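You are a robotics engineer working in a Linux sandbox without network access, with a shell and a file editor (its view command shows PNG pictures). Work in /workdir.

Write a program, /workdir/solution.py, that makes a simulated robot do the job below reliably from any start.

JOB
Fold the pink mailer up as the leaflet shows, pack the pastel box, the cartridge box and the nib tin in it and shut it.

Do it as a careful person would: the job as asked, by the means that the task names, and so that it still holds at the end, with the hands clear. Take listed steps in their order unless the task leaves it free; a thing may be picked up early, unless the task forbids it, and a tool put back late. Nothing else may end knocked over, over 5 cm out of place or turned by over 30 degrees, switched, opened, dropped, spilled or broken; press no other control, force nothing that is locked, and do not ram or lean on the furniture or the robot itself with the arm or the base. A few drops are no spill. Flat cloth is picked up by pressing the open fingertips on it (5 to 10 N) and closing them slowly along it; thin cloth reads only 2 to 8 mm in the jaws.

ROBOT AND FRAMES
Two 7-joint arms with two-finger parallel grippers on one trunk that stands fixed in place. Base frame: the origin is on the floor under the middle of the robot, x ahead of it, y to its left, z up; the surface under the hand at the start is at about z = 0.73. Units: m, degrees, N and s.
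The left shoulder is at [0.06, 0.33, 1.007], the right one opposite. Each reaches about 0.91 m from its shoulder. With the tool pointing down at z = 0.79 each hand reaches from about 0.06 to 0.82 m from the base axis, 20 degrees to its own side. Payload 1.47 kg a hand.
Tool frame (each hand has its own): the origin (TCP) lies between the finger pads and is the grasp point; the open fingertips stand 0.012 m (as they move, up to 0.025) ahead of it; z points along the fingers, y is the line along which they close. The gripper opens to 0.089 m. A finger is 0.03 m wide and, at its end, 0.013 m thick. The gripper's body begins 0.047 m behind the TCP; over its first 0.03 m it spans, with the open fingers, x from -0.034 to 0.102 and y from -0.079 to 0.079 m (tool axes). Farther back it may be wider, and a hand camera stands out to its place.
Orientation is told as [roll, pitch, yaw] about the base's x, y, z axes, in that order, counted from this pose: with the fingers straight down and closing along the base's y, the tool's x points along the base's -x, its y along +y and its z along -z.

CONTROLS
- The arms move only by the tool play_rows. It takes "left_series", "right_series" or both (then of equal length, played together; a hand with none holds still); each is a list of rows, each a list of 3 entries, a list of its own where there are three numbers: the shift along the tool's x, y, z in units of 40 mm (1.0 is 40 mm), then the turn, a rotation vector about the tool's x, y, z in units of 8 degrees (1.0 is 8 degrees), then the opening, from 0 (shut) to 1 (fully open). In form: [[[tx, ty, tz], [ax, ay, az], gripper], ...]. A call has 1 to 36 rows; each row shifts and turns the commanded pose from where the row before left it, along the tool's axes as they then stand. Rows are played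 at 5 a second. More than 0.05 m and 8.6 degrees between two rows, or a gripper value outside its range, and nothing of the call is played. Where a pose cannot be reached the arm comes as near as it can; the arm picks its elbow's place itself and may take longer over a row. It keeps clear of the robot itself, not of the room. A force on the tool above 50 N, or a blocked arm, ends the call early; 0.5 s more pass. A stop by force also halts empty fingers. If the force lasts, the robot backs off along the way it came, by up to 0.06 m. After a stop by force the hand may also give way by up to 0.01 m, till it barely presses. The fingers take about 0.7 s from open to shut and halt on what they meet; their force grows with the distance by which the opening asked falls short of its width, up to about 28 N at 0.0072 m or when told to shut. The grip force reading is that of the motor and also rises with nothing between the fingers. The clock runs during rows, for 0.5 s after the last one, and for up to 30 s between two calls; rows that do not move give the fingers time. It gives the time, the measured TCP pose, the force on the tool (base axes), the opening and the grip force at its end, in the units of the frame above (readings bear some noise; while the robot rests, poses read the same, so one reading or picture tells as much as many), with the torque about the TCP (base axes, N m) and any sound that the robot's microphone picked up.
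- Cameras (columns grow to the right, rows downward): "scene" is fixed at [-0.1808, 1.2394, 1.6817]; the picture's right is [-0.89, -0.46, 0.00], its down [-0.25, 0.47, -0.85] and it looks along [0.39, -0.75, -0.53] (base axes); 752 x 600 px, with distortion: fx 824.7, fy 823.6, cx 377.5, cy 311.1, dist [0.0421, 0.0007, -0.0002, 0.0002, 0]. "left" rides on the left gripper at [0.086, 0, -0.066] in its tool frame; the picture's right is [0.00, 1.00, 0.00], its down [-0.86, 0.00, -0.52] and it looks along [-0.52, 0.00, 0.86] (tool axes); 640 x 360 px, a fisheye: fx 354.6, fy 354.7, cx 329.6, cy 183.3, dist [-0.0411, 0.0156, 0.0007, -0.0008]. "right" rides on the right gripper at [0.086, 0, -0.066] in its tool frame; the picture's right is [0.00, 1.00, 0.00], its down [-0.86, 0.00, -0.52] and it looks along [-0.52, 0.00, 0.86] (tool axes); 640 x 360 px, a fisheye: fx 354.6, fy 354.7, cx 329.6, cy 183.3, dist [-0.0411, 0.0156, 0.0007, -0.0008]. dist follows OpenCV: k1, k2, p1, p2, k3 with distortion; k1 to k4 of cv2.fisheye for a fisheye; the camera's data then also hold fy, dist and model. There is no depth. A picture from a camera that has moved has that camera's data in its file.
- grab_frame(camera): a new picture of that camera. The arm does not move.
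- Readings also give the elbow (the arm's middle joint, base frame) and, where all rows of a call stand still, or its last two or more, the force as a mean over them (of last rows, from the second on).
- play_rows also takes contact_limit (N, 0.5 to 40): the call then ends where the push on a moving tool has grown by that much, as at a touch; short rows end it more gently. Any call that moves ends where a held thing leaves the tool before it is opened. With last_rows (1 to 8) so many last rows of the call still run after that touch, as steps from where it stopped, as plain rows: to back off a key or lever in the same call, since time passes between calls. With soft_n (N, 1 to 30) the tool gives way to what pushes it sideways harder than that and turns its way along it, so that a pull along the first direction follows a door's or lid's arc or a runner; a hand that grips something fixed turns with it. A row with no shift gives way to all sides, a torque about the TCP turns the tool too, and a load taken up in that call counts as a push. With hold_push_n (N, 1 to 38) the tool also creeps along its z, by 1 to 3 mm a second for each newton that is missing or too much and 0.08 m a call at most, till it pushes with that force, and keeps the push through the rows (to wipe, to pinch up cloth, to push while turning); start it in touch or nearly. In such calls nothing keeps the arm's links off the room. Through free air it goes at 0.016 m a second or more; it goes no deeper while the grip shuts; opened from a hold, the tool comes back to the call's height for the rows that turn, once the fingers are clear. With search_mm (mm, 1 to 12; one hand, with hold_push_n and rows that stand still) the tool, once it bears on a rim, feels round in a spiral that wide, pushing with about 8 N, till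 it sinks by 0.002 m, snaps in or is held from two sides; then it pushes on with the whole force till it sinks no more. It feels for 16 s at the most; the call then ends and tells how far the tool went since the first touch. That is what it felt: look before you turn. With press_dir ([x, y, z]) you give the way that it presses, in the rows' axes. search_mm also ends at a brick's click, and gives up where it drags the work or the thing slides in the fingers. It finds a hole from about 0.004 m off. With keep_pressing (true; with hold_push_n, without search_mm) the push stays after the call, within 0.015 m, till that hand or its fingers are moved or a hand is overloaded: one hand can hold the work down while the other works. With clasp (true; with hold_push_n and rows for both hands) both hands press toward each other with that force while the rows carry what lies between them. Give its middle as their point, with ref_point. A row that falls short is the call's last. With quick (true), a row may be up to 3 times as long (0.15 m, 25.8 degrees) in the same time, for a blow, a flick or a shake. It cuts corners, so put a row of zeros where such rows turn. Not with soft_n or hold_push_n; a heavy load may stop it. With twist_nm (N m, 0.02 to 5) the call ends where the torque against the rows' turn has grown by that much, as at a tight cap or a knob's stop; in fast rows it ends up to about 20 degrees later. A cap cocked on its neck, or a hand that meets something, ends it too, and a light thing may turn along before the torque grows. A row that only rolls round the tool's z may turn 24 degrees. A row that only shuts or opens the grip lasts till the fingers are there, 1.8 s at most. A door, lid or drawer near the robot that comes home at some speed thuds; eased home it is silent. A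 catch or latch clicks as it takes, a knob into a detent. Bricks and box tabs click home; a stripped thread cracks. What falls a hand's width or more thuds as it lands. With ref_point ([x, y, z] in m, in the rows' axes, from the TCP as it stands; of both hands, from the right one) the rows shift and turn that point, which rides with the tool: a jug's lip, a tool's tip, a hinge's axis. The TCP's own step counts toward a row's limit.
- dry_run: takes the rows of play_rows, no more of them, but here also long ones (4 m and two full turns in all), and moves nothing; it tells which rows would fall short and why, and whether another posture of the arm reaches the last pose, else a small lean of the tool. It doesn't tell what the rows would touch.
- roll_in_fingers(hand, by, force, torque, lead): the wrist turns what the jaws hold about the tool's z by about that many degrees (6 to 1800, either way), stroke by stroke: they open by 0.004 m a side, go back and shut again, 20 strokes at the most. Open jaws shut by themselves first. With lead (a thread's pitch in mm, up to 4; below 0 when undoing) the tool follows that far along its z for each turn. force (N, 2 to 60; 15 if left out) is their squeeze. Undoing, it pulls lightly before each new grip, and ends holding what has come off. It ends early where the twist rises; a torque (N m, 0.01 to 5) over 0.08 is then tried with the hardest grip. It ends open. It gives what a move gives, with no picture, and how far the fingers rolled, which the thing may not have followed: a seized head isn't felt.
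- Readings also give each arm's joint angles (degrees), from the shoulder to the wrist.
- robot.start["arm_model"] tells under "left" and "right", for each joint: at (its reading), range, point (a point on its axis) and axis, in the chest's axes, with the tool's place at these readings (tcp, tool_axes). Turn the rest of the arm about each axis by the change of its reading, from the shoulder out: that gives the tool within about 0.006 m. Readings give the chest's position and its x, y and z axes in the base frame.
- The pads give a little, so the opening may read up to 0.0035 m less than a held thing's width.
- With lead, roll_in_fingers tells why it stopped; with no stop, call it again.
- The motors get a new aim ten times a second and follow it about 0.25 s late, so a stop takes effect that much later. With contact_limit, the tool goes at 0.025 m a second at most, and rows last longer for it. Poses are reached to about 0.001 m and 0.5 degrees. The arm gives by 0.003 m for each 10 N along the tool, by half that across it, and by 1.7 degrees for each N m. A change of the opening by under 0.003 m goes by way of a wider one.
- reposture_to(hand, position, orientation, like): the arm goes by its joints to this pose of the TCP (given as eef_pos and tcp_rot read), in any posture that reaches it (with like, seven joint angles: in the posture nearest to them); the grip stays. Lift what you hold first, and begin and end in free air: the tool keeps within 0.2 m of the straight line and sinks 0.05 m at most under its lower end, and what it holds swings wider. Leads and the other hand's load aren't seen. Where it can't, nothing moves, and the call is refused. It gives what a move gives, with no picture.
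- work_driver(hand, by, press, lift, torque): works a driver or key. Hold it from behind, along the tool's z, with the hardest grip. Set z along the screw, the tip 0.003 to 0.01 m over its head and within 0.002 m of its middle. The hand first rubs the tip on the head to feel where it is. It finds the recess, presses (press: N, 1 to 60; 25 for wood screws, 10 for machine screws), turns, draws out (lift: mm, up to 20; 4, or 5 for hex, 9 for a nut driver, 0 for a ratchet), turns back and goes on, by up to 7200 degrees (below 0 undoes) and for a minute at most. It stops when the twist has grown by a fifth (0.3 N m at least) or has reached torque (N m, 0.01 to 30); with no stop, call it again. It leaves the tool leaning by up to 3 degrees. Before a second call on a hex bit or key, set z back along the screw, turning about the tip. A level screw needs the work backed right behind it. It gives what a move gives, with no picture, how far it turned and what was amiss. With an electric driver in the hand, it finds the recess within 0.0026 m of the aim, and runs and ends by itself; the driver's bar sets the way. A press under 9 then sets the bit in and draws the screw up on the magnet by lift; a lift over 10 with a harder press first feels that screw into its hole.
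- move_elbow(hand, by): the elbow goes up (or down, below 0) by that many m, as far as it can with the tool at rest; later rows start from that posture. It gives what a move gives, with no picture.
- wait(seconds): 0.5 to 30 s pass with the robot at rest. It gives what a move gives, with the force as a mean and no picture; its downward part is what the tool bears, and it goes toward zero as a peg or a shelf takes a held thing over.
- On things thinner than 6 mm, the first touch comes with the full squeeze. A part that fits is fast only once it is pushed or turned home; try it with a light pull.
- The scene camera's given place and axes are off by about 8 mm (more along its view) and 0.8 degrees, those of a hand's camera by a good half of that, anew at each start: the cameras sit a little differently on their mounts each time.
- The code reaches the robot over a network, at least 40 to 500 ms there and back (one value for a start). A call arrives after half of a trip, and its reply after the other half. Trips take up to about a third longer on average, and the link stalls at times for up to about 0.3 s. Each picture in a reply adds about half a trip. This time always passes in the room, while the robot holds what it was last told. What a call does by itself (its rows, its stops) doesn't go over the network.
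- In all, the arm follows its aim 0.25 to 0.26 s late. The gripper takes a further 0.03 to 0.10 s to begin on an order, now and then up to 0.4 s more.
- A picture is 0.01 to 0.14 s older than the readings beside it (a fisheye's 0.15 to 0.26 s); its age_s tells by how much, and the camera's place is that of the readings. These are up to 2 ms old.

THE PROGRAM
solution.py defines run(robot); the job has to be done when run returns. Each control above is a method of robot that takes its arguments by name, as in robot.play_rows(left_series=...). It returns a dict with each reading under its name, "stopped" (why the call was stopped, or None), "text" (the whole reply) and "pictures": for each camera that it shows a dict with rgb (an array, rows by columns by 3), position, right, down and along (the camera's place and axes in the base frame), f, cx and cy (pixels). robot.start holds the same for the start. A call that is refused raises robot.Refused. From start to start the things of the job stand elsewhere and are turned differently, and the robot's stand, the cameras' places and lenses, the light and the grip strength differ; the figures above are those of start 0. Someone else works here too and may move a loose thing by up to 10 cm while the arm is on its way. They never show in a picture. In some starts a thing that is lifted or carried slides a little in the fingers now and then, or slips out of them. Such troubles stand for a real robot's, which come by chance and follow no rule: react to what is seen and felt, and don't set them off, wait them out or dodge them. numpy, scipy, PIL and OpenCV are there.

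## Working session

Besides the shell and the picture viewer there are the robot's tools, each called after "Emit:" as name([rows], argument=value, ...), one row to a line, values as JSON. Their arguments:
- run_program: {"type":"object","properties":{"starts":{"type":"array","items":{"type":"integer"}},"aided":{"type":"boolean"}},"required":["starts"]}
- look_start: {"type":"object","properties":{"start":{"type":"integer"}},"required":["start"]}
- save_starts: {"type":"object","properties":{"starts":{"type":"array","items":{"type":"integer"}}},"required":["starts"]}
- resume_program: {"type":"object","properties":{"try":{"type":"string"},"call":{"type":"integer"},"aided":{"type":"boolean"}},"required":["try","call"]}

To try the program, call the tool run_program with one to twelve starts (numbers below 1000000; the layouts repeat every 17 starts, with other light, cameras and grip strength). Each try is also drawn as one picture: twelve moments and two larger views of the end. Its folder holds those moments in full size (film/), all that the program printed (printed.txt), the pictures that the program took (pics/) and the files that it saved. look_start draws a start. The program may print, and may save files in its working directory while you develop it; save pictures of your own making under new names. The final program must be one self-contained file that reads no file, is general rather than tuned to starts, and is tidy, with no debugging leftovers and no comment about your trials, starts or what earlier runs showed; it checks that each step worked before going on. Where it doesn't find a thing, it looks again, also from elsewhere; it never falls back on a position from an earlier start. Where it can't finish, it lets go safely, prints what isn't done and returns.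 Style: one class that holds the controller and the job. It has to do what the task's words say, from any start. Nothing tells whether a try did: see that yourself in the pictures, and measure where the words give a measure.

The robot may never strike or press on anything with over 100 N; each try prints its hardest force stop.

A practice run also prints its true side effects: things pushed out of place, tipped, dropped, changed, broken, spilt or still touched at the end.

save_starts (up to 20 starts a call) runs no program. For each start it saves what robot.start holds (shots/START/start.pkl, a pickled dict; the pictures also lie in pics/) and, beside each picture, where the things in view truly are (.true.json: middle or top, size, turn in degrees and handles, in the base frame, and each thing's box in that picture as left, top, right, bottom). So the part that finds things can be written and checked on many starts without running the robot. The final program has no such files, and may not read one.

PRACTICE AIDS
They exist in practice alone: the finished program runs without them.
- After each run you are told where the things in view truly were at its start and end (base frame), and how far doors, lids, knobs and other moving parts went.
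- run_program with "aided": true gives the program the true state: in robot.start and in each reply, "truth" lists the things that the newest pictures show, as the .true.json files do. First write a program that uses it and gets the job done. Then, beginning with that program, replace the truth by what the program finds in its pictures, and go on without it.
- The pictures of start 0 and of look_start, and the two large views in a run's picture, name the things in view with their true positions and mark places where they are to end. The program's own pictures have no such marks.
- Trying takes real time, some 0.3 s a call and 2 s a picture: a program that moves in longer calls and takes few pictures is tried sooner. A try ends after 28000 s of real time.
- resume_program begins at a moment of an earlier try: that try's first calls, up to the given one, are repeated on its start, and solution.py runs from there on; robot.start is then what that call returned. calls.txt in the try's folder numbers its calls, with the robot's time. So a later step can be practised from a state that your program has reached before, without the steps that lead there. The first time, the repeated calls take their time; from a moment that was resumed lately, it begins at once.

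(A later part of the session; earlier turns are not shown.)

```bash
cd /workdir && sed -n '/MARK after pack/,$p' runs/142_start213/log.txt | cut -c1-230; grep "^SEE\|^!\|^MARK" runs/142_start213/log.txt | cut -c1-220 | tail -50
```

```text
MARK after pack [] call 358 t 994.8 wall 1313
  359 l t=1000 fly:402<shut:1409 tip=[-139.2  -69.8  198.2] err=[0.8 0.3 1.2] F=[-0.1  0.2 -0.1] gap=88.2 q=[28, 6, 13, 114, -1, 60, 165] el=1292 oF=[ 0.6 -0.6 18.2]
SEE 360 l shut:1409 [ 499.4 -131.6  -91.7] err None q=0.92/0.4 fw=82/ bw=83/ l=5/ t=58/ rfe=97/ rbe=86/ row=88/ rwt=86/ riw=97/ rwi=92/ lfe=93/ lbe=80/ low=89/ lwt=83/ liw=97/ lwi=99/
!  361 left fly:402<shut_lid:1251 left hand out of reach, approached as far as the arm can: row 7 (row 7: the arm is stretched; short by 0.003 m and 12.0 degrees)
  361 l t=1003 fly:402<shut_lid:1251 tip=[-21.6  49.6 210.7] err=[0. 0. 0.] F=[-0.5 -0.5 -0.6] gap=88.2 q=[36, 58, 15, 31, -8, 99, 133] el=1122 oF=[ 0.6 -1.  18.4]
!  362 left shut_lid:1252<shut:1410 left hand out of reach, approached as far as the arm can: row 4 (row 4: the arm is stretched; short by 0.018 m and 3.0 degrees)
  362 l t=1005 shut_lid:1252<shut:1410 tip=[-24.7  35.4 158.3] err=[0. 0. 0.] F=[ 0.2  0.  -0.1] gap=88.2 q=[37, 68, 14, 20, -5, 105, 132] el=1069 oF=[ 0.1 -0.9 19.1]
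  363 l t=1009 shut_lid:1254<shut:1410 tip=[-23.1  -8.3 103.1] err=[ 1.4  7.5 14.1] F=[-4.8  3.2 16.8] gap=62.5 q=[44, 32, 4, 93, -11, 52, 143] el=1229 oF=[ 0.9 -0.7 17.6]
  364 l t=1011 shut_lid:1255<shut:1410 tip=[-22.7 -18.6  85.9] err=[ 2.   3.2 14.4] F=[-5.7 -1.6 20. ] gap=63.2 q=[55, 27, -5, 108, -28, 35, 162] el=1242 oF=[ 1.3 -0.1 16.8]
  365 l t=1014 shut_lid:1256<shut:1410 tip=[-22.5 -34.8  66.2] err=[2.1 0.1 4.1] F=[-1.5 -0.6  4.6] gap=63.2 q=[40, 40, 8, 85, -2, 63, 136] el=1198 oF=[ 0.6  0.3 16.8]
  366 l t=1015 press:461<shut_lid:1257 tip=[-22.7 -34.3  64.9] err=[2.  0.6 4.1] F=[-1.  -0.9  5.7] gap=63.4 q=[40, 40, 8, 85, -2, 63, 136] el=1198 oF=[ 0.7 -0.3 17.8]
  367 l t=1017 press:461<shut_lid:1257 tip=[-22.7 -34.1  64.3] err=[2.  0.8 4.5] F=[-0.9 -0.9  5.3] gap=63.2 q=[40, 40, 8, 84, -2, 63, 136] el=1196 oF=[ 1.2 -0.6 17.4]
  368 l t=1018 press:461<shut_lid:1257 tip=[-22.4 -34.9  62.4] err=[2.3 0.1 3.7] F=[-0.9 -1.2  5.3] gap=63.2 q=[40, 40, 8, 85, -2, 62, 136] el=1198 oF=[ 1.1 -0.3 17.5]
  369 l t=1020 press:461<shut_lid:1257 tip=[-22.4 -35.7  61. ] err=[ 2.3 -0.8  3.3] F=[-0.7 -1.   5.2] gap=63.2 q=[40, 40, 8, 85, -2, 62, 136] el=1193 oF=[ 1.1 -0.2 17.3]
  370 l t=1022 press:461<shut_lid:1257 tip=[-22.5 -35.5  60.4] err=[ 2.2 -0.6  3.9] F=[-1.  -1.3  4.7] gap=63.2 q=[40, 40, 8, 85, -2, 62, 136] el=1193 oF=[ 1.1 -0.1 17.5]
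  371 l t=1023 press:461<shut_lid:1257 tip=[-22.7 -35.2  58.5] err=[ 2.  -0.2  3.2] F=[-0.8 -1.8  4.7] gap=63.2 q=[40, 41, 8, 85, -2, 62, 136] el=1195 oF=[ 1.1 -0.5 17.5]
!  372 left shut_lid:1262<shut:1410 stopped in row 5 (left hand): the held thing left the tool; the commanded pose is now the measured one
  372 l t=1025 shut_lid:1262<shut:1410 tip=[-23.  -37.2  67.5] err=[0. 0. 0.] F=[-1.  -0.8  3.5] gap=62.9 q=[40, 40, 8, 85, -2, 63, 136] el=1198 oF=[-0.3  0.1  4.9]
  373 r t=1028 shut_lid:1262<shut:1410 tip=[98.3 -2.2 52.2] err=[ 0.   4.4 10.3] F=[ 1.2 -3.7 22.5] gap=60.2 q=[0, 11, 5, 135, 35, 36, 69] el=1285 oF=[-0.7  0.8  2.5]
  374 l t=1031 shut_lid:1262<shut:1410 tip=[-23.8 -23.6  53.9] err=[ 0.9 -2.9 -0.8] F=[ 1.5 -2.1  2.7] gap=62.9 q=[50, 32, -1, 103, -18, 39, 152] el=1225 oF=[ 1.4 -2.7 23. ]
  375 l t=1034 shut_lid:1263<shut:1410 tip=[-25.5 -33.4 134.9] err=[-0.8 -1.2 -2.6] F=[1.  0.4 0.6] gap=62.2 q=[51, 24, 0, 102, -16, 49, 149] el=1254 oF=[-0.4 -3.  22.2]
!  376 right let_go:1009<shut:1411 stopped in row 6 (right hand): the held thing left the tool; the commanded pose is now the measured one
  376 r t=1036 let_go:1009<shut:1411 tip=[102.8  -1.1  66.6] err=[0. 0. 0.] F=[0.5 0.  0. ] gap=56.2 q=[0, 9, 5, 135, 33, 38, 70] el=1291 oF=[ 0.  -1.2  1.4]
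  377 r t=1038 let_go:1009<shut:1411 tip=[133.3  -2.8 142.8] err=[-0.2 -0.  -2.1] F=[ 0.5 -0.9  0.8] gap=56.2 q=[-2, 0, 1, 132, 27, 52, 74] el=1297 oF=[-0.9 -0.8 -0.2]
  378 r t=1041 fly:402<shut:1412 tip=[139.1 -70.  193.8] err=[-0.9  0.1 -3.5] F=[ 0.1 -0.3  0.2] gap=88.9 q=[0, -17, 9, 139, 3, 58, 133] el=1301 oF=[ 0.1  0.1 -0.1]
SEE 379 r shut:1412 [ 507.9 -130.7  -90.5] err None q=0.86/0.3 fw=83/ bw=85/ l=45/ t=103/ rfe=94/ rbe=82/ row=90/ rwt=83/ riw=97/ rwi=104/ lfe=95/ lbe=86/ low=86/ lwt=84/ liw=97/ lwi=93/
  380 l t=1044 fly:402<steady_box:1371 tip=[-140.6  -70.   196.5] err=[-0.6  0.  -0.7] F=[-0.4  0.1  0. ] gap=88.7 q=[42, 6, -2, 114, 0, 60, 165] el=1290 oF=[ 0.4  0.1 -0.4]
SEE 381 l steady_box:1371<shut:1408 [ 508.1 -129.2  -90.5] err None q=0.90/0.3 fw=82/ bw=88/ l=61/ t=101/ rfe=98/ rbe=85/ row=86/ rwt=84/ riw=97/ rwi=101/ lfe=93/ lbe=82/ low=89/ lwt=82/ liw=97/ lwi=94/
  382 r t=1048 fly:402<hold:440 tip=[130.7  -0.6 145.1] err=[-0.4 -0.5 -3.3] F=[-0.6  1.  -0.2] gap=56.1 q=[-1, 2, 1, 128, 26, 53, 74] el=1297 oF=[-0.   0.1  0.3]
  383 r t=1051 hold:441<pin_side:1231 tip=[95.5 -0.6 55. ] err=[-1.7  1.   5.3] F=[-0.8 -2.9 11.6] gap=57.5 q=[2, 13, 4, 132, 33, 38, 69] el=1277 oF=[ 0.5 -0.6  0. ]
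  384 r t=1053 hold:447<pin_side:1231 tip=[95.7 -0.8 54.6] err=[-1.3  1.5  9.4] F=[-0.3 -3.3 21. ] gap=58.8 q=[2, 13, 4, 132, 33, 38, 69] el=1280 oF=[ 0.3 -0.2 -0.2]
  385 r t=1054 hold:447<pin_side:1231 tip=[95.8 -0.7 54.5] err=[-1.1  2.4 10.8] F=[-0.3 -4.  25. ] gap=59.4 q=[2, 13, 4, 132, 33, 38, 68] el=1280 oF=[-0.5 -0.   0.7]
  386 l t=1057 fly:402<steady_box:1373 tip=[-141.1  -70.4  196.8] err=[-1.1 -0.4 -0.4] F=[-0.  -0.  -0.2] gap=88.7 q=[42, 6, -2, 114, 0, 60, 164] el=1293 oF=[-0.7 -4.2 23.8]
SEE 387 l steady_box:1373<shut:1408 [ 508.9 -129.7  -90.7] err None q=0.93/0.4 fw=82/ bw=87/ l=61/ t=78/ rfe=98/ rbe=86/ row=86/ rwt=83/ riw=97/ rwi=98/ lfe=93/ lbe=82/ low=88/ lwt=82/ liw=97/ lwi=94/
  388 l t=1060 fly:402<shut:1409 tip=[-141.1  -70.6  197.3] err=[-1.1 -0.6  0.1] F=[-0.1 -0.1 -0.1] gap=88.7 q=[42, 6, -2, 114, 0, 60, 164] el=1293 oF=[-0.6 -4.2 23.5]
SEE 389 l shut:1409 [ 508.6 -130.1  -90.6] err None q=0.93/0.4 fw=81/ bw=87/ l=61/ t=78/ rfe=98/ rbe=85/ row=85/ rwt=84/ riw=97/ rwi=98/ lfe=93/ lbe=82/ low=88/ lwt=82/ liw=97/ lwi=94/
!  390 left fly:402<shut_lid:1251 left hand out of reach, approached as far as the arm can: row 7 (row 7: the arm is stretched; short by 0.003 m and 13.0 degrees)
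  390 l t=1064 fly:402<shut_lid:1251 tip=[-22.8  50.  210.3] err=[0. 0. 0.] F=[ 0.4  0.2 -0.5] gap=86.1 q=[39, 59, 3, 28, 1, 99, 130] el=1111 oF=[ 0.  -4.1 23.1]
!  391 left shut_lid:1252<shut:1410 left hand out of reach, approached as far as the arm can: row 2 (row 2: the arm is stretched; short by 0.009 m and 1.0 degrees)
  391 l t=1065 shut_lid:1252<shut:1410 tip=[-24.3  42.2 184.9] err=[0. 0. 0.] F=[ 1.  -1.   0.2] gap=86.1 q=[39, 67, 4, 17, 2, 105, 130] el=1072 oF=[-0.7 -3.7 24. ]
  392 l t=1070 shut_lid:1254<shut:1410 tip=[-25.9 -18.3  84.1] err=[-0.7 -1.7 -1.7] F=[-0.   0.4  0.5] gap=44.3 q=[46, 35, 1, 91, -7, 54, 141] el=1220 oF=[-1.1 -3.7 23. ]
  393 l t=1072 shut_lid:1255<shut:1410 tip=[-25.8 -22.7  69. ] err=[-0.6 -1.1  0.9] F=[1.  0.1 3.2] gap=44.3 q=[56, 30, -7, 106, -23, 36, 158] el=1238 oF=[-0.5 -3.7 23. ]
  394 l t=1074 shut_lid:1256<shut:1410 tip=[-25.7 -35.2  62.3] err=[-0.7 -0.   0.2] F=[-2.1  0.5  5.5] gap=62.9 q=[42, 42, 5, 82, 0, 64, 135] el=1193 oF=[-1.1 -2.9 22. ]
  395 l t=1076 press:461<shut_lid:1257 tip=[-25.5 -35.8  62.1] err=[-0.6 -0.7  1. ] F=[-1.2  0.6  5.2] gap=62.9 q=[42, 41, 5, 82, 0, 64, 135] el=1189 oF=[-0.5 -3.4 22.6]
  396 l t=1078 press:461<shut_lid:1257 tip=[-25.5 -35.4  62. ] err=[-0.6 -0.3  1.9] F=[-1.2  0.8  5.4] gap=63.2 q=[42, 41, 5, 82, 0, 64, 135] el=1189 oF=[-0.1 -3.8 22.8]
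  397 l t=1079 press:461<shut_lid:1257 tip=[-25.3 -34.4  61.1] err=[-0.4  0.7  2.1] F=[-0.9  0.8  6.4] gap=63.2 q=[42, 42, 5, 82, 0, 64, 135] el=1191 oF=[-0.3 -3.1 22.2]
  398 l t=1080 press:461<shut_lid:1257 tip=[-25.3 -34.2  60.8] err=[-0.4  0.9  2.4] F=[-0.7  1.5  6.6] gap=63.3 q=[42, 42, 5, 82, 0, 64, 135] el=1191 oF=[-0.2 -3.2 22.2]
  399 l t=1085 shut_lid:1262<shut:1410 tip=[-25.4 -28.   56.2] err=[-0.6 -7.2  0.9] F=[-4.1 -9.1  8. ] gap=65.8 q=[53, 33, -4, 102, -16, 40, 150] el=1224 oF=[ 1.8 -1.8 21.2]
!  400 left shut_lid:1263<shut:1410 stopped in row 4 (left hand): the held thing left the tool; the commanded pose is now the measured one
  400 l t=1086 shut_lid:1263<shut:1410 tip=[-24.7 -30.6  58.4] err=[0. 0. 0.] F=[-0.1 -1.2  3.6] gap=63.0 q=[54, 32, -4, 103, -16, 40, 152] el=1228 oF=[ 1.1 -0.5  3.4]
  401 r t=1089 shut_lid:1263<shut:1410 tip=[95.8  1.3 53.9] err=[-0.3  4.6 10.4] F=[ 0.4 -1.2 20.5] gap=58.5 q=[2, 13, 4, 132, 34, 37, 69] el=1279 oF=[ 1.  -0.6  2.7]
  402 l t=1091 shut_lid:1263<shut:1410 tip=[-25.1 -31.5 137.8] err=[-0.3  0.4  0.1] F=[-0.1  0.1 -0.3] gap=62.6 q=[54, 25, -4, 100, -15, 50, 148] el=1252 oF=[ 0.5 -1.  21.7]
!  403 right let_go:1009<shut:1411 stopped in row 6 (right hand): the held thing left the tool; the commanded pose is now the measured one
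  403 r t=1094 let_go:1009<shut:1411 tip=[99.6  0.7 68.3] err=[0. 0. 0.] F=[0.8 0.9 2.9] gap=56.1 q=[2, 11, 4, 132, 33, 38, 70] el=1283 oF=[ 0.3 -0.6  0.5]
  404 r t=1096 let_go:1009<shut:1411 tip=[130.7  -1.6 143.7] err=[-0.2 -1.6 -3.5] F=[ 0.5 -0.5  0.6] gap=56.1 q=[-1, 2, 0, 129, 26, 52, 73] el=1300 oF=[-0.1  0.3  0.7]
  405 r t=1098 fly:402<shut:1412 tip=[139.7 -71.1 194.7] err=[-0.2 -1.  -2.6] F=[ 0.2 -0.5  0.2] gap=88.9 q=[4, -15, 5, 137, 2, 58, 133] el=1303 oF=[ 0.2 -0.1  0.1]
SEE 406 r shut:1412 [ 514.7 -130.5  -91.4] err None q=0.92/0.3 fw=90/ bw=85/ l=63/ t=82/ rfe=94/ rbe=82/ row=89/ rwt=83/ riw=97/ rwi=94/ lfe=97/ lbe=86/ low=88/ lwt=83/ liw=97/ lwi=102/
!  Traceback (most recent call last):
  File "solution.py", line 1569, in go
    _,f,*a=S[s.stage]; f(*a); s.stage+=1; s.mark('after %s %s'%(f.__name__,a))
                       ~^^^^
  File "solution.py", line 1415, in shut
    require(down and self.folds['lid'] > 80, 'the lid would not shut')
    ~~~~~~~^^^^^^^^^^^^^^^^^^^^^^^^^^^^^^^^^^^^^^^^^^^^^^^^^^^^^^^^^^^
  File "solution.py", line 66, in require
    raise RuntimeError(trouble)
RuntimeError: the lid would not shut

  408 l t=1103 withdraw:1431 tip=[-17.9 -61.7 237.8] err=[0.8 0.6 0.4] F=[ 0.5 -0.4  0.6] gap=76.2 q=[55, 18, -3, 94, -14, 63, 148] el=1271 oF=[ 0.2 -0.1 -1.1]
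  409 r t=1106 withdraw:1431 tip=[141.2 -74.  292.3] err=[ 0.6  0.2 -2.4] F=[ 0.5  1.  -0.1] gap=88.9 q=[3, -18, 5, 124, 2, 75, 132] el=1298 oF=[ 1.1  0.7 -0.1]
SEE 151 r fold_ears:1338 [ 485.7 -129.5  -88.7] err None q=0.96/0.3 fw=81/ bw=77/ l=-1/ rfe=94/ rbe=83/ lfe=-18/ lbe=-18/
SEE 154 l fold_ears:1341 [ 484.1 -129.7  -88.4] err None q=0.94/0.2 fw=78/ bw=74/ l=8/ rfe=98/ rbe=81/ lfe=0/ lbe=-19/
MARK after fold_ears ['right'] call 155 t 446.8 wall 470
SEE 161 l fold_ears:1336 [ 484.1 -129.4  -88.5] err None q=0.90/0.2 fw=77/ bw=73/ l=7/ rfe=97/ rbe=86/ lfe=0/ lbe=-19/
SEE 169 l fold_ears:1337 [ 485.3 -129.6  -88.2] err None q=0.90/0.2 fw=77/ bw=74/ l=5/ rfe=97/ rbe=86/ lfe=0/ lbe=86/
SEE 174 l fold_ears:1338 [ 488.6 -130.8  -89.5] err None q=0.97/0.3 fw=82/ bw=77/ l=-1/ rfe=94/ rbe=86/ lfe=93/ lbe=85/
MARK after fold_ears ['left'] call 175 t 504.9 wall 544
!  176 left fly:402<square_back:1111 left hand out of reach, approached as far as the arm can: row 7 (row 7: the arm is stretched; short by 0.03 m and 0.0 degrees)
!  177 left square_back:1112<fold_side:1345 left hand out of reach, approached as far as the arm can: row 1 (row 1: the arm is stretched; short by 0.009 m and 0.0 degrees)
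!  178 left square_back:1113<fold_side:1345 left hand out of reach, approached as far as the arm can: row 6 (row 6: the arm is stretched; short by 0.011 m and 0.0 degrees)
SEE 181 l fold_side:1348 [ 488.4 -130.5  -89.7] err None q=0.96/0.2 fw=76/ bw=76/ l=3/ rfe=97/ rbe=86/ lfe=92/ lbe=89/
SEE 195 l fold_side:1349 [ 488.5 -130.7  -89.5] err None q=0.90/0.4 fw=76/ bw=77/ l=-2/ rfe=97/ rbe=86/ lfe=92/ lbe=89/ low=41/ lwt=1/ liw=46/
!  203 left latch_side:1159<fold_side:1350 stopped in row 3 (left hand): the held thing left the tool; the commanded pose is now the measured one
SEE 211 l fold_side:1350 [ 489.3 -130.4  -90.1] err None q=0.96/0.4 fw=77/ bw=78/ l=-1/ rfe=97/ rbe=86/ lfe=91/ lbe=87/ low=53/ lwt=34/ liw=71/
!  212 left fly:402<square_back:1111 left hand out of reach, approached as far as the arm can: row 8 (row 8: the arm is stretched; short by 0.028 m and 0.0 degrees)
!  213 left square_back:1112<square_ends:1121 left hand out of reach, approached as far as the arm can: row 1 (row 1: the arm is stretched; short by 0.008 m and 0.0 degrees)
!  214 left square_back:1113<square_ends:1121 left hand out of reach, approached as far as the arm can: row 6 (row 6: the arm is stretched; short by 0.012 m and 0.0 degrees)
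!  227 left latch_side:1159<fold_side:1350 heard: click
SEE 231 l fold_side:1350 [ 491.5 -131.   -91.3] err None q=0.94/0.3 fw=76/ bw=78/ l=4/ rfe=97/ rbe=86/ lfe=90/ lbe=86/ low=88/ lwt=83/ liw=97/
SEE 234 r fold_side:1352 [ 489.8 -131.6  -91.4] err None q=0.96/0.2 fw=82/ bw=81/ l=-0/ rfe=94/ rbe=88/ lfe=94/ lbe=85/ low=88/ lwt=86/ liw=97/
MARK after fold_side ['left'] call 235 t 665.4 wall 789
SEE 241 r fold_side:1348 [ 489.7 -131.9  -91.3] err None q=0.98/0.3 fw=82/ bw=81/ l=0/ rfe=95/ rbe=88/ lfe=97/ lbe=86/ low=88/ lwt=83/ liw=97/
SEE 254 r fold_side:1349 [ 491.1 -132.8  -91.6] err None q=0.93/0.7 fw=82/ bw=81/ l=-2/ rfe=93/ rbe=86/ row=39/ rwt=15/ riw=69/ lfe=97/ lbe=86/ low=87/ lwt=83/ liw=97/
!  259 right latch_side:1159<fold_side:1350 heard: click
SEE 265 r fold_side:1350 [ 493.  -134.1  -91.2] err None q=0.94/0.3 fw=82/ bw=79/ l=2/ rfe=94/ rbe=80/ row=88/ rwt=83/ riw=97/ lfe=97/ lbe=86/ low=86/ lwt=83/ liw=97/
SEE 268 l fold_side:1352 [ 493.  -132.8  -91.4] err None q=0.95/0.3 fw=83/ bw=81/ l=-0/ rfe=96/ rbe=83/ row=87/ rwt=87/ riw=97/ lfe=93/ lbe=86/ low=89/ lwt=83/ liw=97/
MARK after fold_side ['right'] call 269 t 756.6 wall 920
SEE 274 l fold_lid_flaps:1357 [ 493.2 -130.7  -91.8] err None q=0.97/0.3 fw=82/ bw=81/ l=1/ rfe=97/ rbe=84/ row=87/ rwt=85/ riw=97/ lfe=93/ lbe=86/ low=89/ lwt=83/ liw=97/
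SEE 288 l fold_lid_flaps:1364 [ 494.  -132.2  -92. ] err None q=0.92/0.3 fw=83/ bw=88/ l=-1/ t=58/ rfe=96/ rbe=86/ row=87/ rwt=88/ riw=97/ lfe=94/ lbe=82/ low=88/ lwt=82/ liw=97/ lwi=98/
SEE 293 r fold_lid_flaps:1357 [ 494.6 -134.4  -91.6] err None q=0.94/0.3 fw=82/ bw=84/ l=3/ t=58/ rfe=94/ rbe=82/ row=90/ rwt=83/ riw=97/ lfe=96/ lbe=86/ low=88/ lwt=84/ liw=97/ lwi=91/
SEE 303 r fold_lid_flaps:1364 [ 495.4 -132.8  -91.5] err None q=0.94/0.3 fw=83/ bw=88/ l=-5/ t=51/ rfe=94/ rbe=82/ row=88/ rwt=82/ riw=97/ rwi=100/ lfe=96/ lbe=86/ low=87/ lwt=86/ liw=97/ lwi=101/
MARK after fold_lid_flaps [] call 304 t 868.9 wall 1077
SEE 306 l steady_box:1371<pack_thing:1379 [ 495.8 -132.4  -92.1] err None q=0.90/0.4 fw=83/ bw=83/ l=4/ t=58/ rfe=97/ rbe=86/ row=86/ rwt=87/ riw=97/ rwi=93/ lfe=93/ lbe=80/ low=89/ lwt=83/ liw=97/ lwi=99/
SEE 312 l steady_box:1373<pack_thing:1379 [ 496.4 -132.2  -92.1] err None q=0.91/0.4 fw=83/ bw=83/ l=5/ t=58/ rfe=96/ rbe=86/ row=88/ rwt=86/ riw=97/ rwi=93/ lfe=93/ lbe=81/ low=89/ lwt=83/ liw=97/ lwi=98/
MARK after pack [] call 358 t 994.8 wall 1313
SEE 360 l shut:1409 [ 499.4 -131.6  -91.7] err None q=0.92/0.4 fw=82/ bw=83/ l=5/ t=58/ rfe=97/ rbe=86/ row=88/ rwt=86/ riw=97/ rwi=92/ lfe=93/ lbe=80/ low=89/ lwt=83/ liw=97/ lwi=99/
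!  361 left fly:402<shut_lid:1251 left hand out of reach, approached as far as the arm can: row 7 (row 7: the arm is stretched; short by 0.003 m and 12.0 degrees)
!  362 left shut_lid:1252<shut:1410 left hand out of reach, approached as far as the arm can: row 4 (row 4: the arm is stretched; short by 0.018 m and 3.0 degrees)
!  372 left shut_lid:1262<shut:1410 stopped in row 5 (left hand): the held thing left the tool; the commanded pose is now the measured one
!  376 right let_go:1009<shut:1411 stopped in row 6 (right hand): the held thing left the tool; the commanded pose is now the measured one
SEE 379 r shut:1412 [ 507.9 -130.7  -90.5] err None q=0.86/0.3 fw=83/ bw=85/ l=45/ t=103/ rfe=94/ rbe=82/ row=90/ rwt=83/ riw=97/ rwi=104/ lfe=95/ lbe=86/ low=86/ lwt=84/ liw=97/ lwi=93/
SEE 381 l steady_box:1371<shut:1408 [ 508.1 -129.2  -90.5] err None q=0.90/0.3 fw=82/ bw=88/ l=61/ t=101/ rfe=98/ rbe=85/ row=86/ rwt=84/ riw=97/ rwi=101/ lfe=93/ lbe=82/ low=89/ lwt=82/ liw=97/ lwi=94/
SEE 387 l steady_box:1373<shut:1408 [ 508.9 -129.7  -90.7] err None q=0.93/0.4 fw=82/ bw=87/ l=61/ t=78/ rfe=98/ rbe=86/ row=86/ rwt=83/ riw=97/ rwi=98/ lfe=93/ lbe=82/ low=88/ lwt=82/ liw=97/ lwi=94/
SEE 389 l shut:1409 [ 508.6 -130.1  -90.6] err None q=0.93/0.4 fw=81/ bw=87/ l=61/ t=78/ rfe=98/ rbe=85/ row=85/ rwt=84/ riw=97/ rwi=98/ lfe=93/ lbe=82/ low=88/ lwt=82/ liw=97/ lwi=94/
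!  390 left fly:402<shut_lid:1251 left hand out of reach, approached as far as the arm can: row 7 (row 7: the arm is stretched; short by 0.003 m and 13.0 degrees)
!  391 left shut_lid:1252<shut:1410 left hand out of reach, approached as far as the arm can: row 2 (row 2: the arm is stretched; short by 0.009 m and 1.0 degrees)
!  400 left shut_lid:1263<shut:1410 stopped in row 4 (left hand): the held thing left the tool; the commanded pose is now the measured one
!  403 right let_go:1009<shut:1411 stopped in row 6 (right hand): the held thing left the tool; the commanded pose is now the measured one
SEE 406 r shut:1412 [ 514.7 -130.5  -91.4] err None q=0.92/0.3 fw=90/ bw=85/ l=63/ t=82/ rfe=94/ rbe=82/ row=89/ rwt=83/ riw=97/ rwi=94/ lfe=97/ lbe=86/ low=88/ lwt=83/ liw=97/ lwi=102/
!  Traceback (most recent call last):
```

```bash
cd /workdir && for f in $(ls -d runs/1[2-4][0-9]_start*/ ); do if [ -f $f/log.txt ]; then grep -h "pinch_ear" $f/log.txt | grep -v "^!" | tail -3 | awk -v f=$f '{printf "%s ", f; print}' | sed -e 's/<fold_back:[0-9]*//; s/ oF=.*//; s/runs.//' | cut -c1-190; fi; done | tail -90
```

```text
129_start47/   135 r t=308 meet_edge:970<pinch_ear:1003 tip=[101.3  71.2   1.8] err=[4.6 0.5 1.7] F=[ 5.9 -0.7  4. ] gap=57.0 q=[4, 28, 12, 119, -6, 32, 20] el=1243
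129_start47/   136 r t=313 pinch_ear:1004 tip=[60.5 70.7 23.2] err=[ 0.5 -0.8  1.4] F=[ 0.9 -0.8  0. ] gap=55.9 q=[6, 51, 15, 76, 0, 82, 18] el=1153
129_start47/   137 r t=315 pinch_ear:1007 tip=[85.  70.5 21.5] err=[ 0.  -0.4  1.6] F=[-0.9 -0.1  1.2] gap=3.0 q=[6, 50, 14, 76, -2, 84, 18] el=1154
129_start48/   126 r t=310 meet_edge:970<pinch_ear:1003 tip=[100.6  72.3   2.2] err=[4.6 1.5 2. ] F=[ 5.7 -0.3  2.4] gap=57.3 q=[17, 27, -1, 119, 6, 32, 12] el=1244
129_start48/   127 r t=315 pinch_ear:1004 tip=[60.6 71.1 22.9] err=[ 0.6 -0.3  1.1] F=[1.1 0.7 0. ] gap=56.1 q=[14, 50, 3, 76, 9, 83, 13] el=1156
129_start48/   128 r t=318 pinch_ear:1007 tip=[84.6 71.2 20.3] err=[-0.3  0.3  0.5] F=[-2.2  0.1  1.1] gap=3.0 q=[14, 49, 1, 76, 7, 84, 12] el=1159
129_start49/   128 r t=287 meet_edge:970<pinch_ear:1003 tip=[101.4  72.9   1.7] err=[4.6 2.1 1.2] F=[6.2 0.8 4.3] gap=57.3 q=[5, 31, 17, 115, -11, 34, 29] el=1234
129_start49/   129 r t=292 pinch_ear:1004 tip=[60.  71.2 21.5] err=[ 0.1 -0.2 -0.3] F=[ 1.1 -0.5  0.6] gap=56.1 q=[8, 56, 20, 69, -2, 84, 24] el=1132
129_start49/   130 r t=294 pinch_ear:1007 tip=[85.1 70.4 20.6] err=[ 0.  -0.4  0.7] F=[ 1.7 -1.4  1.9] gap=2.6 q=[8, 55, 18, 69, -4, 86, 24] el=1135
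129_start59/   119 r t=277 meet_edge:970<pinch_ear:1003 tip=[101.7  72.8   1.9] err=[4.5 2.  0.9] F=[5.9 1.8 3.6] gap=57.2 q=[41, 20, -14, 133, 16, 27, 14] el=1264
129_start59/   120 r t=281 pinch_ear:1004 tip=[60.  71.3 22.7] err=[ 0.1 -0.2  0.9] F=[1.2 1.  0. ] gap=55.9 q=[32, 38, -9, 97, 21, 74, 12] el=1206
129_start59/   121 r t=284 pinch_ear:1007 tip=[85.4 70.5 20.7] err=[ 0.4 -0.5  0.9] F=[ 0.4  0.6 -0.3] gap=2.8 q=[32, 37, -11, 98, 18, 74, 12] el=1208
131_start60/   116 r t=256 meet_edge:989<pinch_ear:1022 tip=[100.7  71.2   2. ] err=[5.1 0.5 1.3] F=[ 7.1 -0.1  3.2] gap=57.6 q=[-14, 28, 24, 121, -16, 33, 22] el=1240
131_start60/   117 r t=261 pinch_ear:1023 tip=[60.3 72.2 22.4] err=[0.3 0.7 0.6] F=[ 0.8  0.4 -0.7] gap=56.0 q=[-6, 51, 25, 79, -8, 82, 19] el=1159
131_start60/   118 r t=263 pinch_ear:1026 tip=[85.  71.5 21. ] err=[-0.1  0.6  1.1] F=[0.7 0.3 1.6] gap=2.8 q=[-5, 50, 23, 79, -10, 84, 19] el=1159
131_start61/   116 r t=270 meet_edge:989<pinch_ear:1022 tip=[100.   71.8   1.9] err=[4.4 1.  1.8] F=[6.5 1.6 1.6] gap=57.6 q=[-2, 26, 12, 122, -5, 32, 10] el=1249
131_start61/   117 r t=274 pinch_ear:1023 tip=[59.6 70.6 23.2] err=[-0.3 -0.9  1.2] F=[ 1.  -0.5  0.3] gap=56.8 q=[2, 48, 14, 80, -2, 82, 12] el=1165
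131_start61/   118 r t=276 pinch_ear:1026 tip=[84.5 71.1 21.3] err=[-0.5  0.2  1.4] F=[-0.2  0.9  1.3] gap=2.6 q=[2, 48, 12, 80, -4, 83, 11] el=1163
131_start62/   160 r t=396 meet_edge:989<pinch_ear:1022 tip=[101.4  71.3   1.8] err=[5.6 0.6 1.1] F=[ 6.6 -0.7  3.7] gap=57.2 q=[-1, 27, 17, 122, -9, 32, 20] el=1246
131_start62/   161 r t=401 pinch_ear:1023 tip=[60.7 72.1 22.9] err=[0.8 0.6 1.1] F=[ 0.4  1.4 -0.5] gap=56.1 q=[2, 49, 20, 80, -4, 81, 19] el=1160
131_start62/   162 r t=403 pinch_ear:1026 tip=[85.  71.9 20.7] err=[-0.1  1.   0.8] F=[ 1.4 -0.   1.8] gap=2.7 q=[2, 49, 19, 80, -6, 82, 19] el=1161
132_start68/   120 r t=315 meet_edge:996<pinch_ear:1029 tip=[100.9  71.1   2.1] err=[4.5 0.3 1.7] F=[ 5.8 -0.2  4.1] gap=57.7 q=[39, 20, -12, 132, 14, 27, 15] el=1269
132_start68/   121 r t=320 pinch_ear:1030 tip=[59.8 70.7 22.5] err=[-0.  -0.7  0.7] F=[ 1.3 -1.1  0.4] gap=55.9 q=[30, 39, -7, 96, 20, 74, 13] el=1203
132_start68/   122 r t=322 pinch_ear:1033 tip=[84.8 71.2 21.5] err=[-0.2  0.3  1.6] F=[0.7 0.1 2.1] gap=2.9 q=[30, 38, -9, 96, 17, 75, 13] el=1204
132_start69/   183 r t=444 meet_edge:996<pinch_ear:1029 tip=[101.3  70.9   1.9] err=[5.7 0.2 1.7] F=[ 7.1 -0.8  2.9] gap=57.7 q=[-17, 28, 28, 124, -18, 32, 23] el=1245
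132_start69/   184 r t=449 pinch_ear:1030 tip=[60.  70.2 22.5] err=[ 0.1 -1.3  0.6] F=[ 1.7 -0.3  0.1] gap=56.4 q=[-8, 49, 28, 83, -10, 80, 20] el=1163
132_start69/   185 r t=451 pinch_ear:1033 tip=[85.2 70.1 20.6] err=[ 0.2 -0.8  0.7] F=[1.6 0.3 0.1] gap=3.0 q=[-8, 49, 26, 83, -12, 82, 19] el=1168
132_start70/   135 r t=344 meet_edge:996<pinch_ear:1029 tip=[100.3  71.4   1.8] err=[4.3 0.6 0.6] F=[ 6.8 -2.1  4.4] gap=58.3 q=[-17, 38, 41, 115, -35, 40, 46] el=1214
132_start70/   136 r t=348 pinch_ear:1030 tip=[59.9 71.9 22.7] err=[0.  0.3 0.8] F=[ 1.5 -0.2  0.3] gap=56.8 q=[-5, 61, 42, 71, -20, 85, 34] el=1117
132_start70/   137 r t=350 pinch_ear:1033 tip=[84.8 70.5 21.5] err=[-0.2 -0.4  1.6] F=[1.  0.9 1.8] gap=2.7 q=[-5, 60, 41, 71, -21, 87, 34] el=1122
132_start72/   120 r t=275 meet_edge:996<pinch_ear:1029 tip=[101.4  71.6   1.9] err=[5.5 0.9 0.6] F=[ 7.  -0.1  3.4] gap=57.6 q=[8, 28, 15, 119, -8, 32, 26] el=1239
132_start72/   121 r t=279 pinch_ear:1030 tip=[59.9 70.7 22. ] err=[-0.1 -0.8  0.2] F=[ 0.3 -0.9 -0.4] gap=56.0 q=[9, 51, 18, 76, 0, 81, 22] el=1152
132_start72/   122 r t=282 pinch_ear:1033 tip=[84.8 70.7 21.8] err=[-0.2 -0.2  1.9] F=[0.7 0.4 2. ] gap=2.4 q=[9, 50, 16, 76, -2, 83, 22] el=1157
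132_start75/   127 r t=314 meet_edge:996<pinch_ear:1029 tip=[101.   72.3   1.9] err=[5.3 1.6 1.4] F=[ 7.1 -0.5  4.4] gap=57.6 q=[2, 27, 22, 124, -14, 31, 33] el=1247
132_start75/   128 r t=318 pinch_ear:1030 tip=[59.9 71.4 22.7] err=[0.1 0.  0.8] F=[ 0.6  1.  -0.6] gap=56.1 q=[4, 48, 25, 84, -3, 77, 26] el=1165
132_start75/   129 r t=321 pinch_ear:1033 tip=[84.9 71.3 21.3] err=[-0.1  0.4  1.4] F=[ 0.5 -1.3  2.5] gap=2.7 q=[4, 48, 23, 84, -5, 79, 26] el=1169
132_start78/   115 r t=272 meet_edge:996<pinch_ear:1029 tip=[101.3  71.1   2. ] err=[4.8 0.4 1.6] F=[ 6.5 -0.2  4.1] gap=57.5 q=[6, 25, 6, 124, 0, 31, 10] el=1253
132_start78/   116 r t=277 pinch_ear:1030 tip=[60.1 71.3 21.4] err=[ 0.2 -0.1 -0.4] F=[ 1.8 -0.7  1. ] gap=55.8 q=[7, 46, 9, 83, 3, 80, 11] el=1170
132_start78/   117 r t=279 pinch_ear:1033 tip=[85.3 70.8 19.6] err=[ 0.2 -0.1 -0.2] F=[ 2.2  0.3 -0.2] gap=3.5 q=[7, 46, 7, 84, 1, 81, 11] el=1175
132_start80/   119 r t=298 meet_edge:996<pinch_ear:1029 tip=[101.   71.3   2.1] err=[3.5 0.6 2. ] F=[ 5.9 -1.1  2.8] gap=58.6 q=[-7, 27, 18, 122, -10, 32, 18] el=1246
132_start80/   120 r t=303 pinch_ear:1030 tip=[60.5 72.  22.5] err=[0.5 0.5 0.5] F=[ 1.6 -0.5  0. ] gap=56.9 q=[-2, 50, 19, 79, -4, 82, 16] el=1162
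132_start80/   121 r t=306 pinch_ear:1033 tip=[85.2 71.1 19.8] err=[0.1 0.1 0. ] F=[2.5 1.6 0.1] gap=2.8 q=[-2, 49, 17, 80, -6, 82, 16] el=1163
132_start83/   136 r t=362 meet_edge:996<pinch_ear:1029 tip=[101.3  72.    1.8] err=[5.2 1.2 0.7] F=[ 7.1 -1.1  3.9] gap=57.6 q=[-17, 39, 40, 113, -34, 40, 44] el=1211
132_start83/   137 r t=366 pinch_ear:1030 tip=[59.5 71.4 22. ] err=[-0.4 -0.1  0.2] F=[2.4 0.7 0.4] gap=56.1 q=[-4, 62, 42, 68, -20, 87, 34] el=1108
132_start83/   138 r t=369 pinch_ear:1033 tip=[85.4 71.1 20.5] err=[0.4 0.3 0.6] F=[ 2.3  0.2 -0.3] gap=2.5 q=[-4, 61, 40, 68, -21, 89, 33] el=1113
134_start69/   163 r t=413 meet_edge:987<pinch_ear:1020 tip=[101.5  72.2   1.8] err=[3.8 1.5 1.8] F=[5.6 1.2 3.2] gap=57.3 q=[-16, 28, 26, 122, -17, 33, 20] el=1243
134_start69/   164 r t=417 pinch_ear:1021 tip=[59.4 70.2 23. ] err=[-0.6 -1.2  1.1] F=[1.6 0.4 1.7] gap=56.3 q=[-6, 50, 26, 82, -10, 82, 18] el=1161
134_start69/   165 r t=420 pinch_ear:1024 tip=[85.4 71.  21.7] err=[ 0.4 -0.1  1.9] F=[1.5 1.7 1.6] gap=2.8 q=[-6, 49, 25, 82, -12, 82, 17] el=1163
134_start70/   139 r t=347 meet_edge:987<pinch_ear:1020 tip=[100.7  71.1   1.7] err=[4.8 0.3 0.7] F=[ 6.  -1.4  3.9] gap=57.5 q=[-5, 32, 28, 117, -20, 35, 34] el=1234
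134_start70/   140 r t=351 pinch_ear:1021 tip=[60.  71.3 21.8] err=[ 0.  -0.1 -0. ] F=[ 1.4 -0.8  0.2] gap=55.9 q=[2, 56, 29, 72, -9, 83, 27] el=1134
134_start70/   141 r t=354 pinch_ear:1024 tip=[84.6 70.2 21.2] err=[-0.4 -0.7  1.4] F=[0.9 0.  1.7] gap=2.8 q=[2, 54, 28, 73, -11, 85, 27] el=1141
134_start78/   127 r t=288 meet_edge:987<pinch_ear:1020 tip=[101.4  72.    2.1] err=[5.2 1.3 1.8] F=[ 6.6 -0.3  3.9] gap=56.9 q=[6, 24, 6, 125, 1, 30, 10] el=1251
134_start78/   128 r t=292 pinch_ear:1021 tip=[59.5 70.7 22. ] err=[-0.4 -0.8  0.2] F=[ 0.4 -0.2  0.2] gap=55.9 q=[7, 45, 8, 84, 4, 79, 11] el=1175
134_start78/   129 r t=295 pinch_ear:1024 tip=[85.1 71.2 20.5] err=[0.1 0.3 0.7] F=[1.7 0.5 1.7] gap=2.7 q=[7, 45, 7, 84, 1, 80, 11] el=1176
134_start80/   108 r t=276 meet_edge:987<pinch_ear:1020 tip=[101.1  70.5   2. ] err=[ 5.6 -0.2  2.4] F=[6.  0.2 2.7] gap=57.5 q=[-9, 27, 19, 122, -11, 32, 18] el=1242
134_start80/   109 r t=281 pinch_ear:1021 tip=[60.4 72.2 23.7] err=[0.5 0.8 1.9] F=[ 2.  -0.7 -0.1] gap=55.6 q=[-3, 50, 20, 79, -5, 82, 16] el=1159
134_start80/   110 r t=284 pinch_ear:1024 tip=[85.2 72.6 21.6] err=[0.2 1.6 1.8] F=[0.8 0.  2.1] gap=3.5 q=[-3, 49, 18, 79, -7, 83, 16] el=1161
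134_start81/   136 r t=346 meet_edge:987<pinch_ear:1020 tip=[100.7  71.8   1.8] err=[3.9 1.1 1.5] F=[ 6.  -0.9  3.5] gap=57.5 q=[-11, 30, 26, 119, -18, 34, 28] el=1238
134_start81/   137 r t=350 pinch_ear:1021 tip=[60.2 71.6 22.6] err=[0.2 0.  0.7] F=[-0.1 -0.1  0.1] gap=56.7 q=[-3, 53, 27, 76, -9, 83, 23] el=1144
134_start81/   138 r t=353 pinch_ear:1024 tip=[85.2 70.8 21.2] err=[ 0.3 -0.1  1.3] F=[1.  0.5 1.5] gap=2.8 q=[-4, 53, 27, 76, -12, 84, 23] el=1147
134_start83/   145 r t=387 meet_edge:987<pinch_ear:1020 tip=[102.   70.6   1.6] err=[ 4.4 -0.1  0.7] F=[ 6.6 -0.9  4.2] gap=57.7 q=[-22, 42, 46, 113, -41, 43, 49] el=1201
134_start83/   146 r t=391 pinch_ear:1021 tip=[59.5 70.1 22.5] err=[-0.5 -1.4  0.7] F=[ 2.1 -0.4 -0.7] gap=56.2 q=[-6, 64, 45, 68, -23, 87, 35] el=1104
134_start83/   147 r t=394 pinch_ear:1024 tip=[85.3 71.3 23.5] err=[0.2 0.3 3.7] F=[ 3.1 -0.3  5. ] gap=3.2 q=[-6, 63, 45, 68, -26, 90, 36] el=1107
137_start78/   116 r t=268 meet_edge:998<pinch_ear:1031 tip=[101.1  72.    2. ] err=[5.1 1.3 1.7] F=[ 6.8 -0.1  4.1] gap=57.1 q=[5, 25, 7, 124, 0, 31, 8] el=1253
137_start78/   117 r t=274 pinch_ear:1032 tip=[60.3 71.2 21.9] err=[ 0.4 -0.2  0.1] F=[1.1 0.6 0.7] gap=55.8 q=[7, 46, 9, 83, 3, 80, 11] el=1173
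137_start78/   118 r t=276 pinch_ear:1035 tip=[85.3 71.4 20.1] err=[0.3 0.5 0.2] F=[1.7 0.4 1.8] gap=2.6 q=[7, 46, 7, 83, 0, 81, 11] el=1176
137_start85/   132 r t=325 meet_edge:998<pinch_ear:1031 tip=[101.1  71.7   1.8] err=[3.7 0.9 1.7] F=[6.5 1.4 3.6] gap=57.5 q=[-10, 23, 34, 133, -22, 28, 42] el=1258
137_start85/   133 r t=330 pinch_ear:1032 tip=[61.2 71.  22.4] err=[ 1.2 -0.4  0.6] F=[ 2.  -0.6 -0.4] gap=55.8 q=[-8, 45, 38, 98, -10, 71, 33] el=1186
137_start85/   134 r t=332 pinch_ear:1035 tip=[85.3 70.2 20.9] err=[ 0.2 -0.7  1. ] F=[ 1.5 -0.4  4. ] gap=2.9 q=[-7, 44, 37, 98, -12, 73, 33] el=1190
142_start206/   138 r t=332 meet_edge:1000<pinch_ear:1033 tip=[100.9  72.    1.9] err=[4.9 1.3 2. ] F=[6.1 1.1 3.6] gap=57.0 q=[-13, 37, 37, 114, -31, 38, 43] el=1217
142_start206/   139 r t=336 pinch_ear:1034 tip=[70.8 81.  45.5] err=[10.1  8.9 23.5] F=[17.7 -0.1 40.8] gap=58.8 q=[0, 59, 37, 66, -17, 89, 33] el=1122
142_start206/   140 r t=339 pinch_ear:1037 tip=[73.5 72.  31.8] err=[-10.8   1.1  12.3] F=[-9.2 -1.8 18.8] gap=26.7 q=[-2, 60, 39, 68, -18, 88, 33] el=1122
142_start208/   115 r t=278 meet_edge:1000<pinch_ear:1033 tip=[100.6  71.6   1.7] err=[4.4 0.8 1.4] F=[6.  0.5 2.4] gap=57.2 q=[-5, 31, 26, 118, -19, 34, 32] el=1235
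142_start208/   116 r t=283 pinch_ear:1034 tip=[58.9 70.6 22. ] err=[-1.  -0.9  0.2] F=[ 1.6 -1.   0.3] gap=56.0 q=[2, 54, 28, 74, -8, 82, 26] el=1138
142_start208/   117 r t=285 pinch_ear:1037 tip=[84.6 70.8 20.5] err=[-0.4 -0.   0.6] F=[ 1.1 -1.7  2.1] gap=2.9 q=[2, 54, 26, 74, -10, 85, 26] el=1141
142_start210/   129 r t=308 meet_edge:1000<pinch_ear:1033 tip=[101.4  71.3   2. ] err=[5.1 0.6 1.6] F=[ 6.3 -0.3  4. ] gap=57.1 q=[-10, 35, 33, 114, -26, 37, 39] el=1219
142_start210/   130 r t=312 pinch_ear:1034 tip=[60.5 72.  22.5] err=[0.6 0.6 0.7] F=[0.1 0.4 0.2] gap=55.8 q=[0, 59, 34, 68, -13, 86, 30] el=1118
142_start210/   131 r t=314 pinch_ear:1037 tip=[85.2 71.5 21.4] err=[0.1 0.5 1.6] F=[1.1 0.9 1.1] gap=2.9 q=[0, 58, 32, 68, -15, 87, 29] el=1122
142_start212/   129 r t=294 meet_edge:1000<pinch_ear:1033 tip=[99.9 71.1  1.9] err=[3.3 0.4 1.3] F=[ 6.7 -0.7  4.4] gap=57.2 q=[-11, 24, 35, 133, -23, 28, 42] el=1260
142_start212/   130 r t=298 pinch_ear:1034 tip=[60.  71.3 22.3] err=[ 0.  -0.2  0.4] F=[1.  0.  0.2] gap=56.3 q=[-8, 45, 39, 98, -10, 71, 34] el=1186
142_start212/   131 r t=301 pinch_ear:1037 tip=[84.  70.5 20.2] err=[-0.9 -0.5  0.4] F=[-0.7  0.3  1.4] gap=3.1 q=[-8, 44, 37, 98, -12, 73, 33] el=1191
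142_start213/   115 r t=307 meet_edge:1000<pinch_ear:1033 tip=[100.2  71.8   2.1] err=[4.5 1.  1.7] F=[ 6.5 -0.7  4.2] gap=58.5 q=[0, 27, 11, 122, -4, 32, 13] el=1246
142_start213/   116 r t=312 pinch_ear:1034 tip=[60.6 71.7 22.4] err=[0.7 0.2 0.5] F=[ 1.3 -0.4  0.2] gap=56.3 q=[1, 49, 15, 79, -1, 82, 14] el=1165
142_start213/   117 r t=314 pinch_ear:1037 tip=[84.6 71.6 20.8] err=[-0.4  0.6  1. ] F=[1.1 2.  1. ] gap=2.7 q=[2, 48, 13, 80, -3, 82, 14] el=1168
142_start215/   135 r t=378 meet_edge:1000<pinch_ear:1033 tip=[100.5  71.8   2.2] err=[6.8 1.1 1.9] F=[6.3 1.9 2.5] gap=57.5 q=[10, 27, 6, 120, 1, 32, 12] el=1246
142_start215/   136 r t=383 pinch_ear:1034 tip=[60.7 71.7 22.8] err=[0.8 0.2 1. ] F=[ 0.6 -0.1 -0.2] gap=55.9 q=[10, 49, 8, 77, 4, 82, 13] el=1158
142_start215/   137 r t=385 pinch_ear:1037 tip=[84.4 70.7 20.7] err=[-0.6 -0.2  0.9] F=[-1.2 -0.8  1.9] gap=3.3 q=[11, 49, 7, 77, 2, 83, 13] el=1156
142_start218/   121 r t=323 meet_edge:1000<pinch_ear:1033 tip=[100.6  69.8   2. ] err=[ 4.7 -0.9  1.2] F=[6.1 1.1 3.7] gap=57.4 q=[6, 27, 10, 120, -3, 32, 17] el=1244
142_start218/   122 r t=329 pinch_ear:1034 tip=[59.3 69.5 21.6] err=[-0.6 -2.  -0.2] F=[ 0.6 -0.2  1.1] gap=56.0 q=[6, 50, 14, 77, 1, 81, 17] el=1160
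142_start218/   123 r t=331 pinch_ear:1037 tip=[84.5 70.2 19.8] err=[-0.7 -0.7  0. ] F=[ 1.9 -0.  -0. ] gap=3.3 q=[6, 50, 12, 77, -1, 83, 17] el=1157
```

```bash
cd /workdir && grep -H "^!" runs/142_start*/log.txt | grep -v "let_go.*left the tool" | grep -v "heard: click" | sed -e 's/runs.142_//; s/.log.txt//; s/approached as far as the arm can//; s/the commanded pose is now the measured one//' | cut -c1-200
```

```text
start206:!  32 left fly:402<park:779 heard: thud stopped in row 15 (left hand): the held thing left the tool; 
start206:!  Traceback (most recent call last):
start208:!  174 left fly:402<square_back:1111 left hand out of reach, : row 4 (row 4: joint 6 at its end (1 is at the shoulder); short by 0.035 m and 4.0 degrees)
start208:!  175 left square_back:1112<fold_side:1345 left hand out of reach, : row 1 (row 1: joint 6 at its end (1 is at the shoulder); short by 0.012 m and 1.0 degrees)
start208:!  176 left square_back:1113<fold_side:1345 left hand out of reach, : row 1 (row 1: joint 6 at its end (1 is at the shoulder); short by 0.011 m and 1.0 degrees)
start210:!  58 right fly:402<push_blank:970 right hand out of reach, : row 7 (row 7: joint 7 at its end (1 is at the shoulder); short by 0.011 m and 5.0 degrees)
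start210:!  210 left latch_side:1156<fold_side:1350 stopped in row 3 (left hand): the held thing left the tool; 
start212:!  23 left set_down:755<park:780 stopped in row 6 (left hand): the force on the tool changed by as much as was asked; the commanded pose now lies on the row's line, as far along as the tool g
start212:!  33 left fly:402<park:779 heard: thud stopped in row 9 (left hand): the held thing left the tool; 
start212:!  252 right latch_side:1159<fold_side:1350 stopped in row 5 (right hand): the held thing left the tool; 
start213:!  176 left fly:402<square_back:1111 left hand out of reach, : row 7 (row 7: the arm is stretched; short by 0.03 m and 0.0 degrees)
start213:!  177 left square_back:1112<fold_side:1345 left hand out of reach, : row 1 (row 1: the arm is stretched; short by 0.009 m and 0.0 degrees)
start213:!  178 left square_back:1113<fold_side:1345 left hand out of reach, : row 6 (row 6: the arm is stretched; short by 0.011 m and 0.0 degrees)
start213:!  203 left latch_side:1159<fold_side:1350 stopped in row 3 (left hand): the held thing left the tool; 
start213:!  212 left fly:402<square_back:1111 left hand out of reach, : row 8 (row 8: the arm is stretched; short by 0.028 m and 0.0 degrees)
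start213:!  213 left square_back:1112<square_ends:1121 left hand out of reach, : row 1 (row 1: the arm is stretched; short by 0.008 m and 0.0 degrees)
start213:!  214 left square_back:1113<square_ends:1121 left hand out of reach, : row 6 (row 6: the arm is stretched; short by 0.012 m and 0.0 degrees)
start213:!  361 left fly:402<shut_lid:1251 left hand out of reach, : row 7 (row 7: the arm is stretched; short by 0.003 m and 12.0 degrees)
start213:!  362 left shut_lid:1252<shut:1410 left hand out of reach, : row 4 (row 4: the arm is stretched; short by 0.018 m and 3.0 degrees)
start213:!  372 left shut_lid:1262<shut:1410 stopped in row 5 (left hand): the held thing left the tool; 
start213:!  390 left fly:402<shut_lid:1251 left hand out of reach, : row 7 (row 7: the arm is stretched; short by 0.003 m and 13.0 degrees)
start213:!  391 left shut_lid:1252<shut:1410 left hand out of reach, : row 2 (row 2: the arm is stretched; short by 0.009 m and 1.0 degrees)
start213:!  400 left shut_lid:1263<shut:1410 stopped in row 4 (left hand): the held thing left the tool; 
start213:!  Traceback (most recent call last):
```

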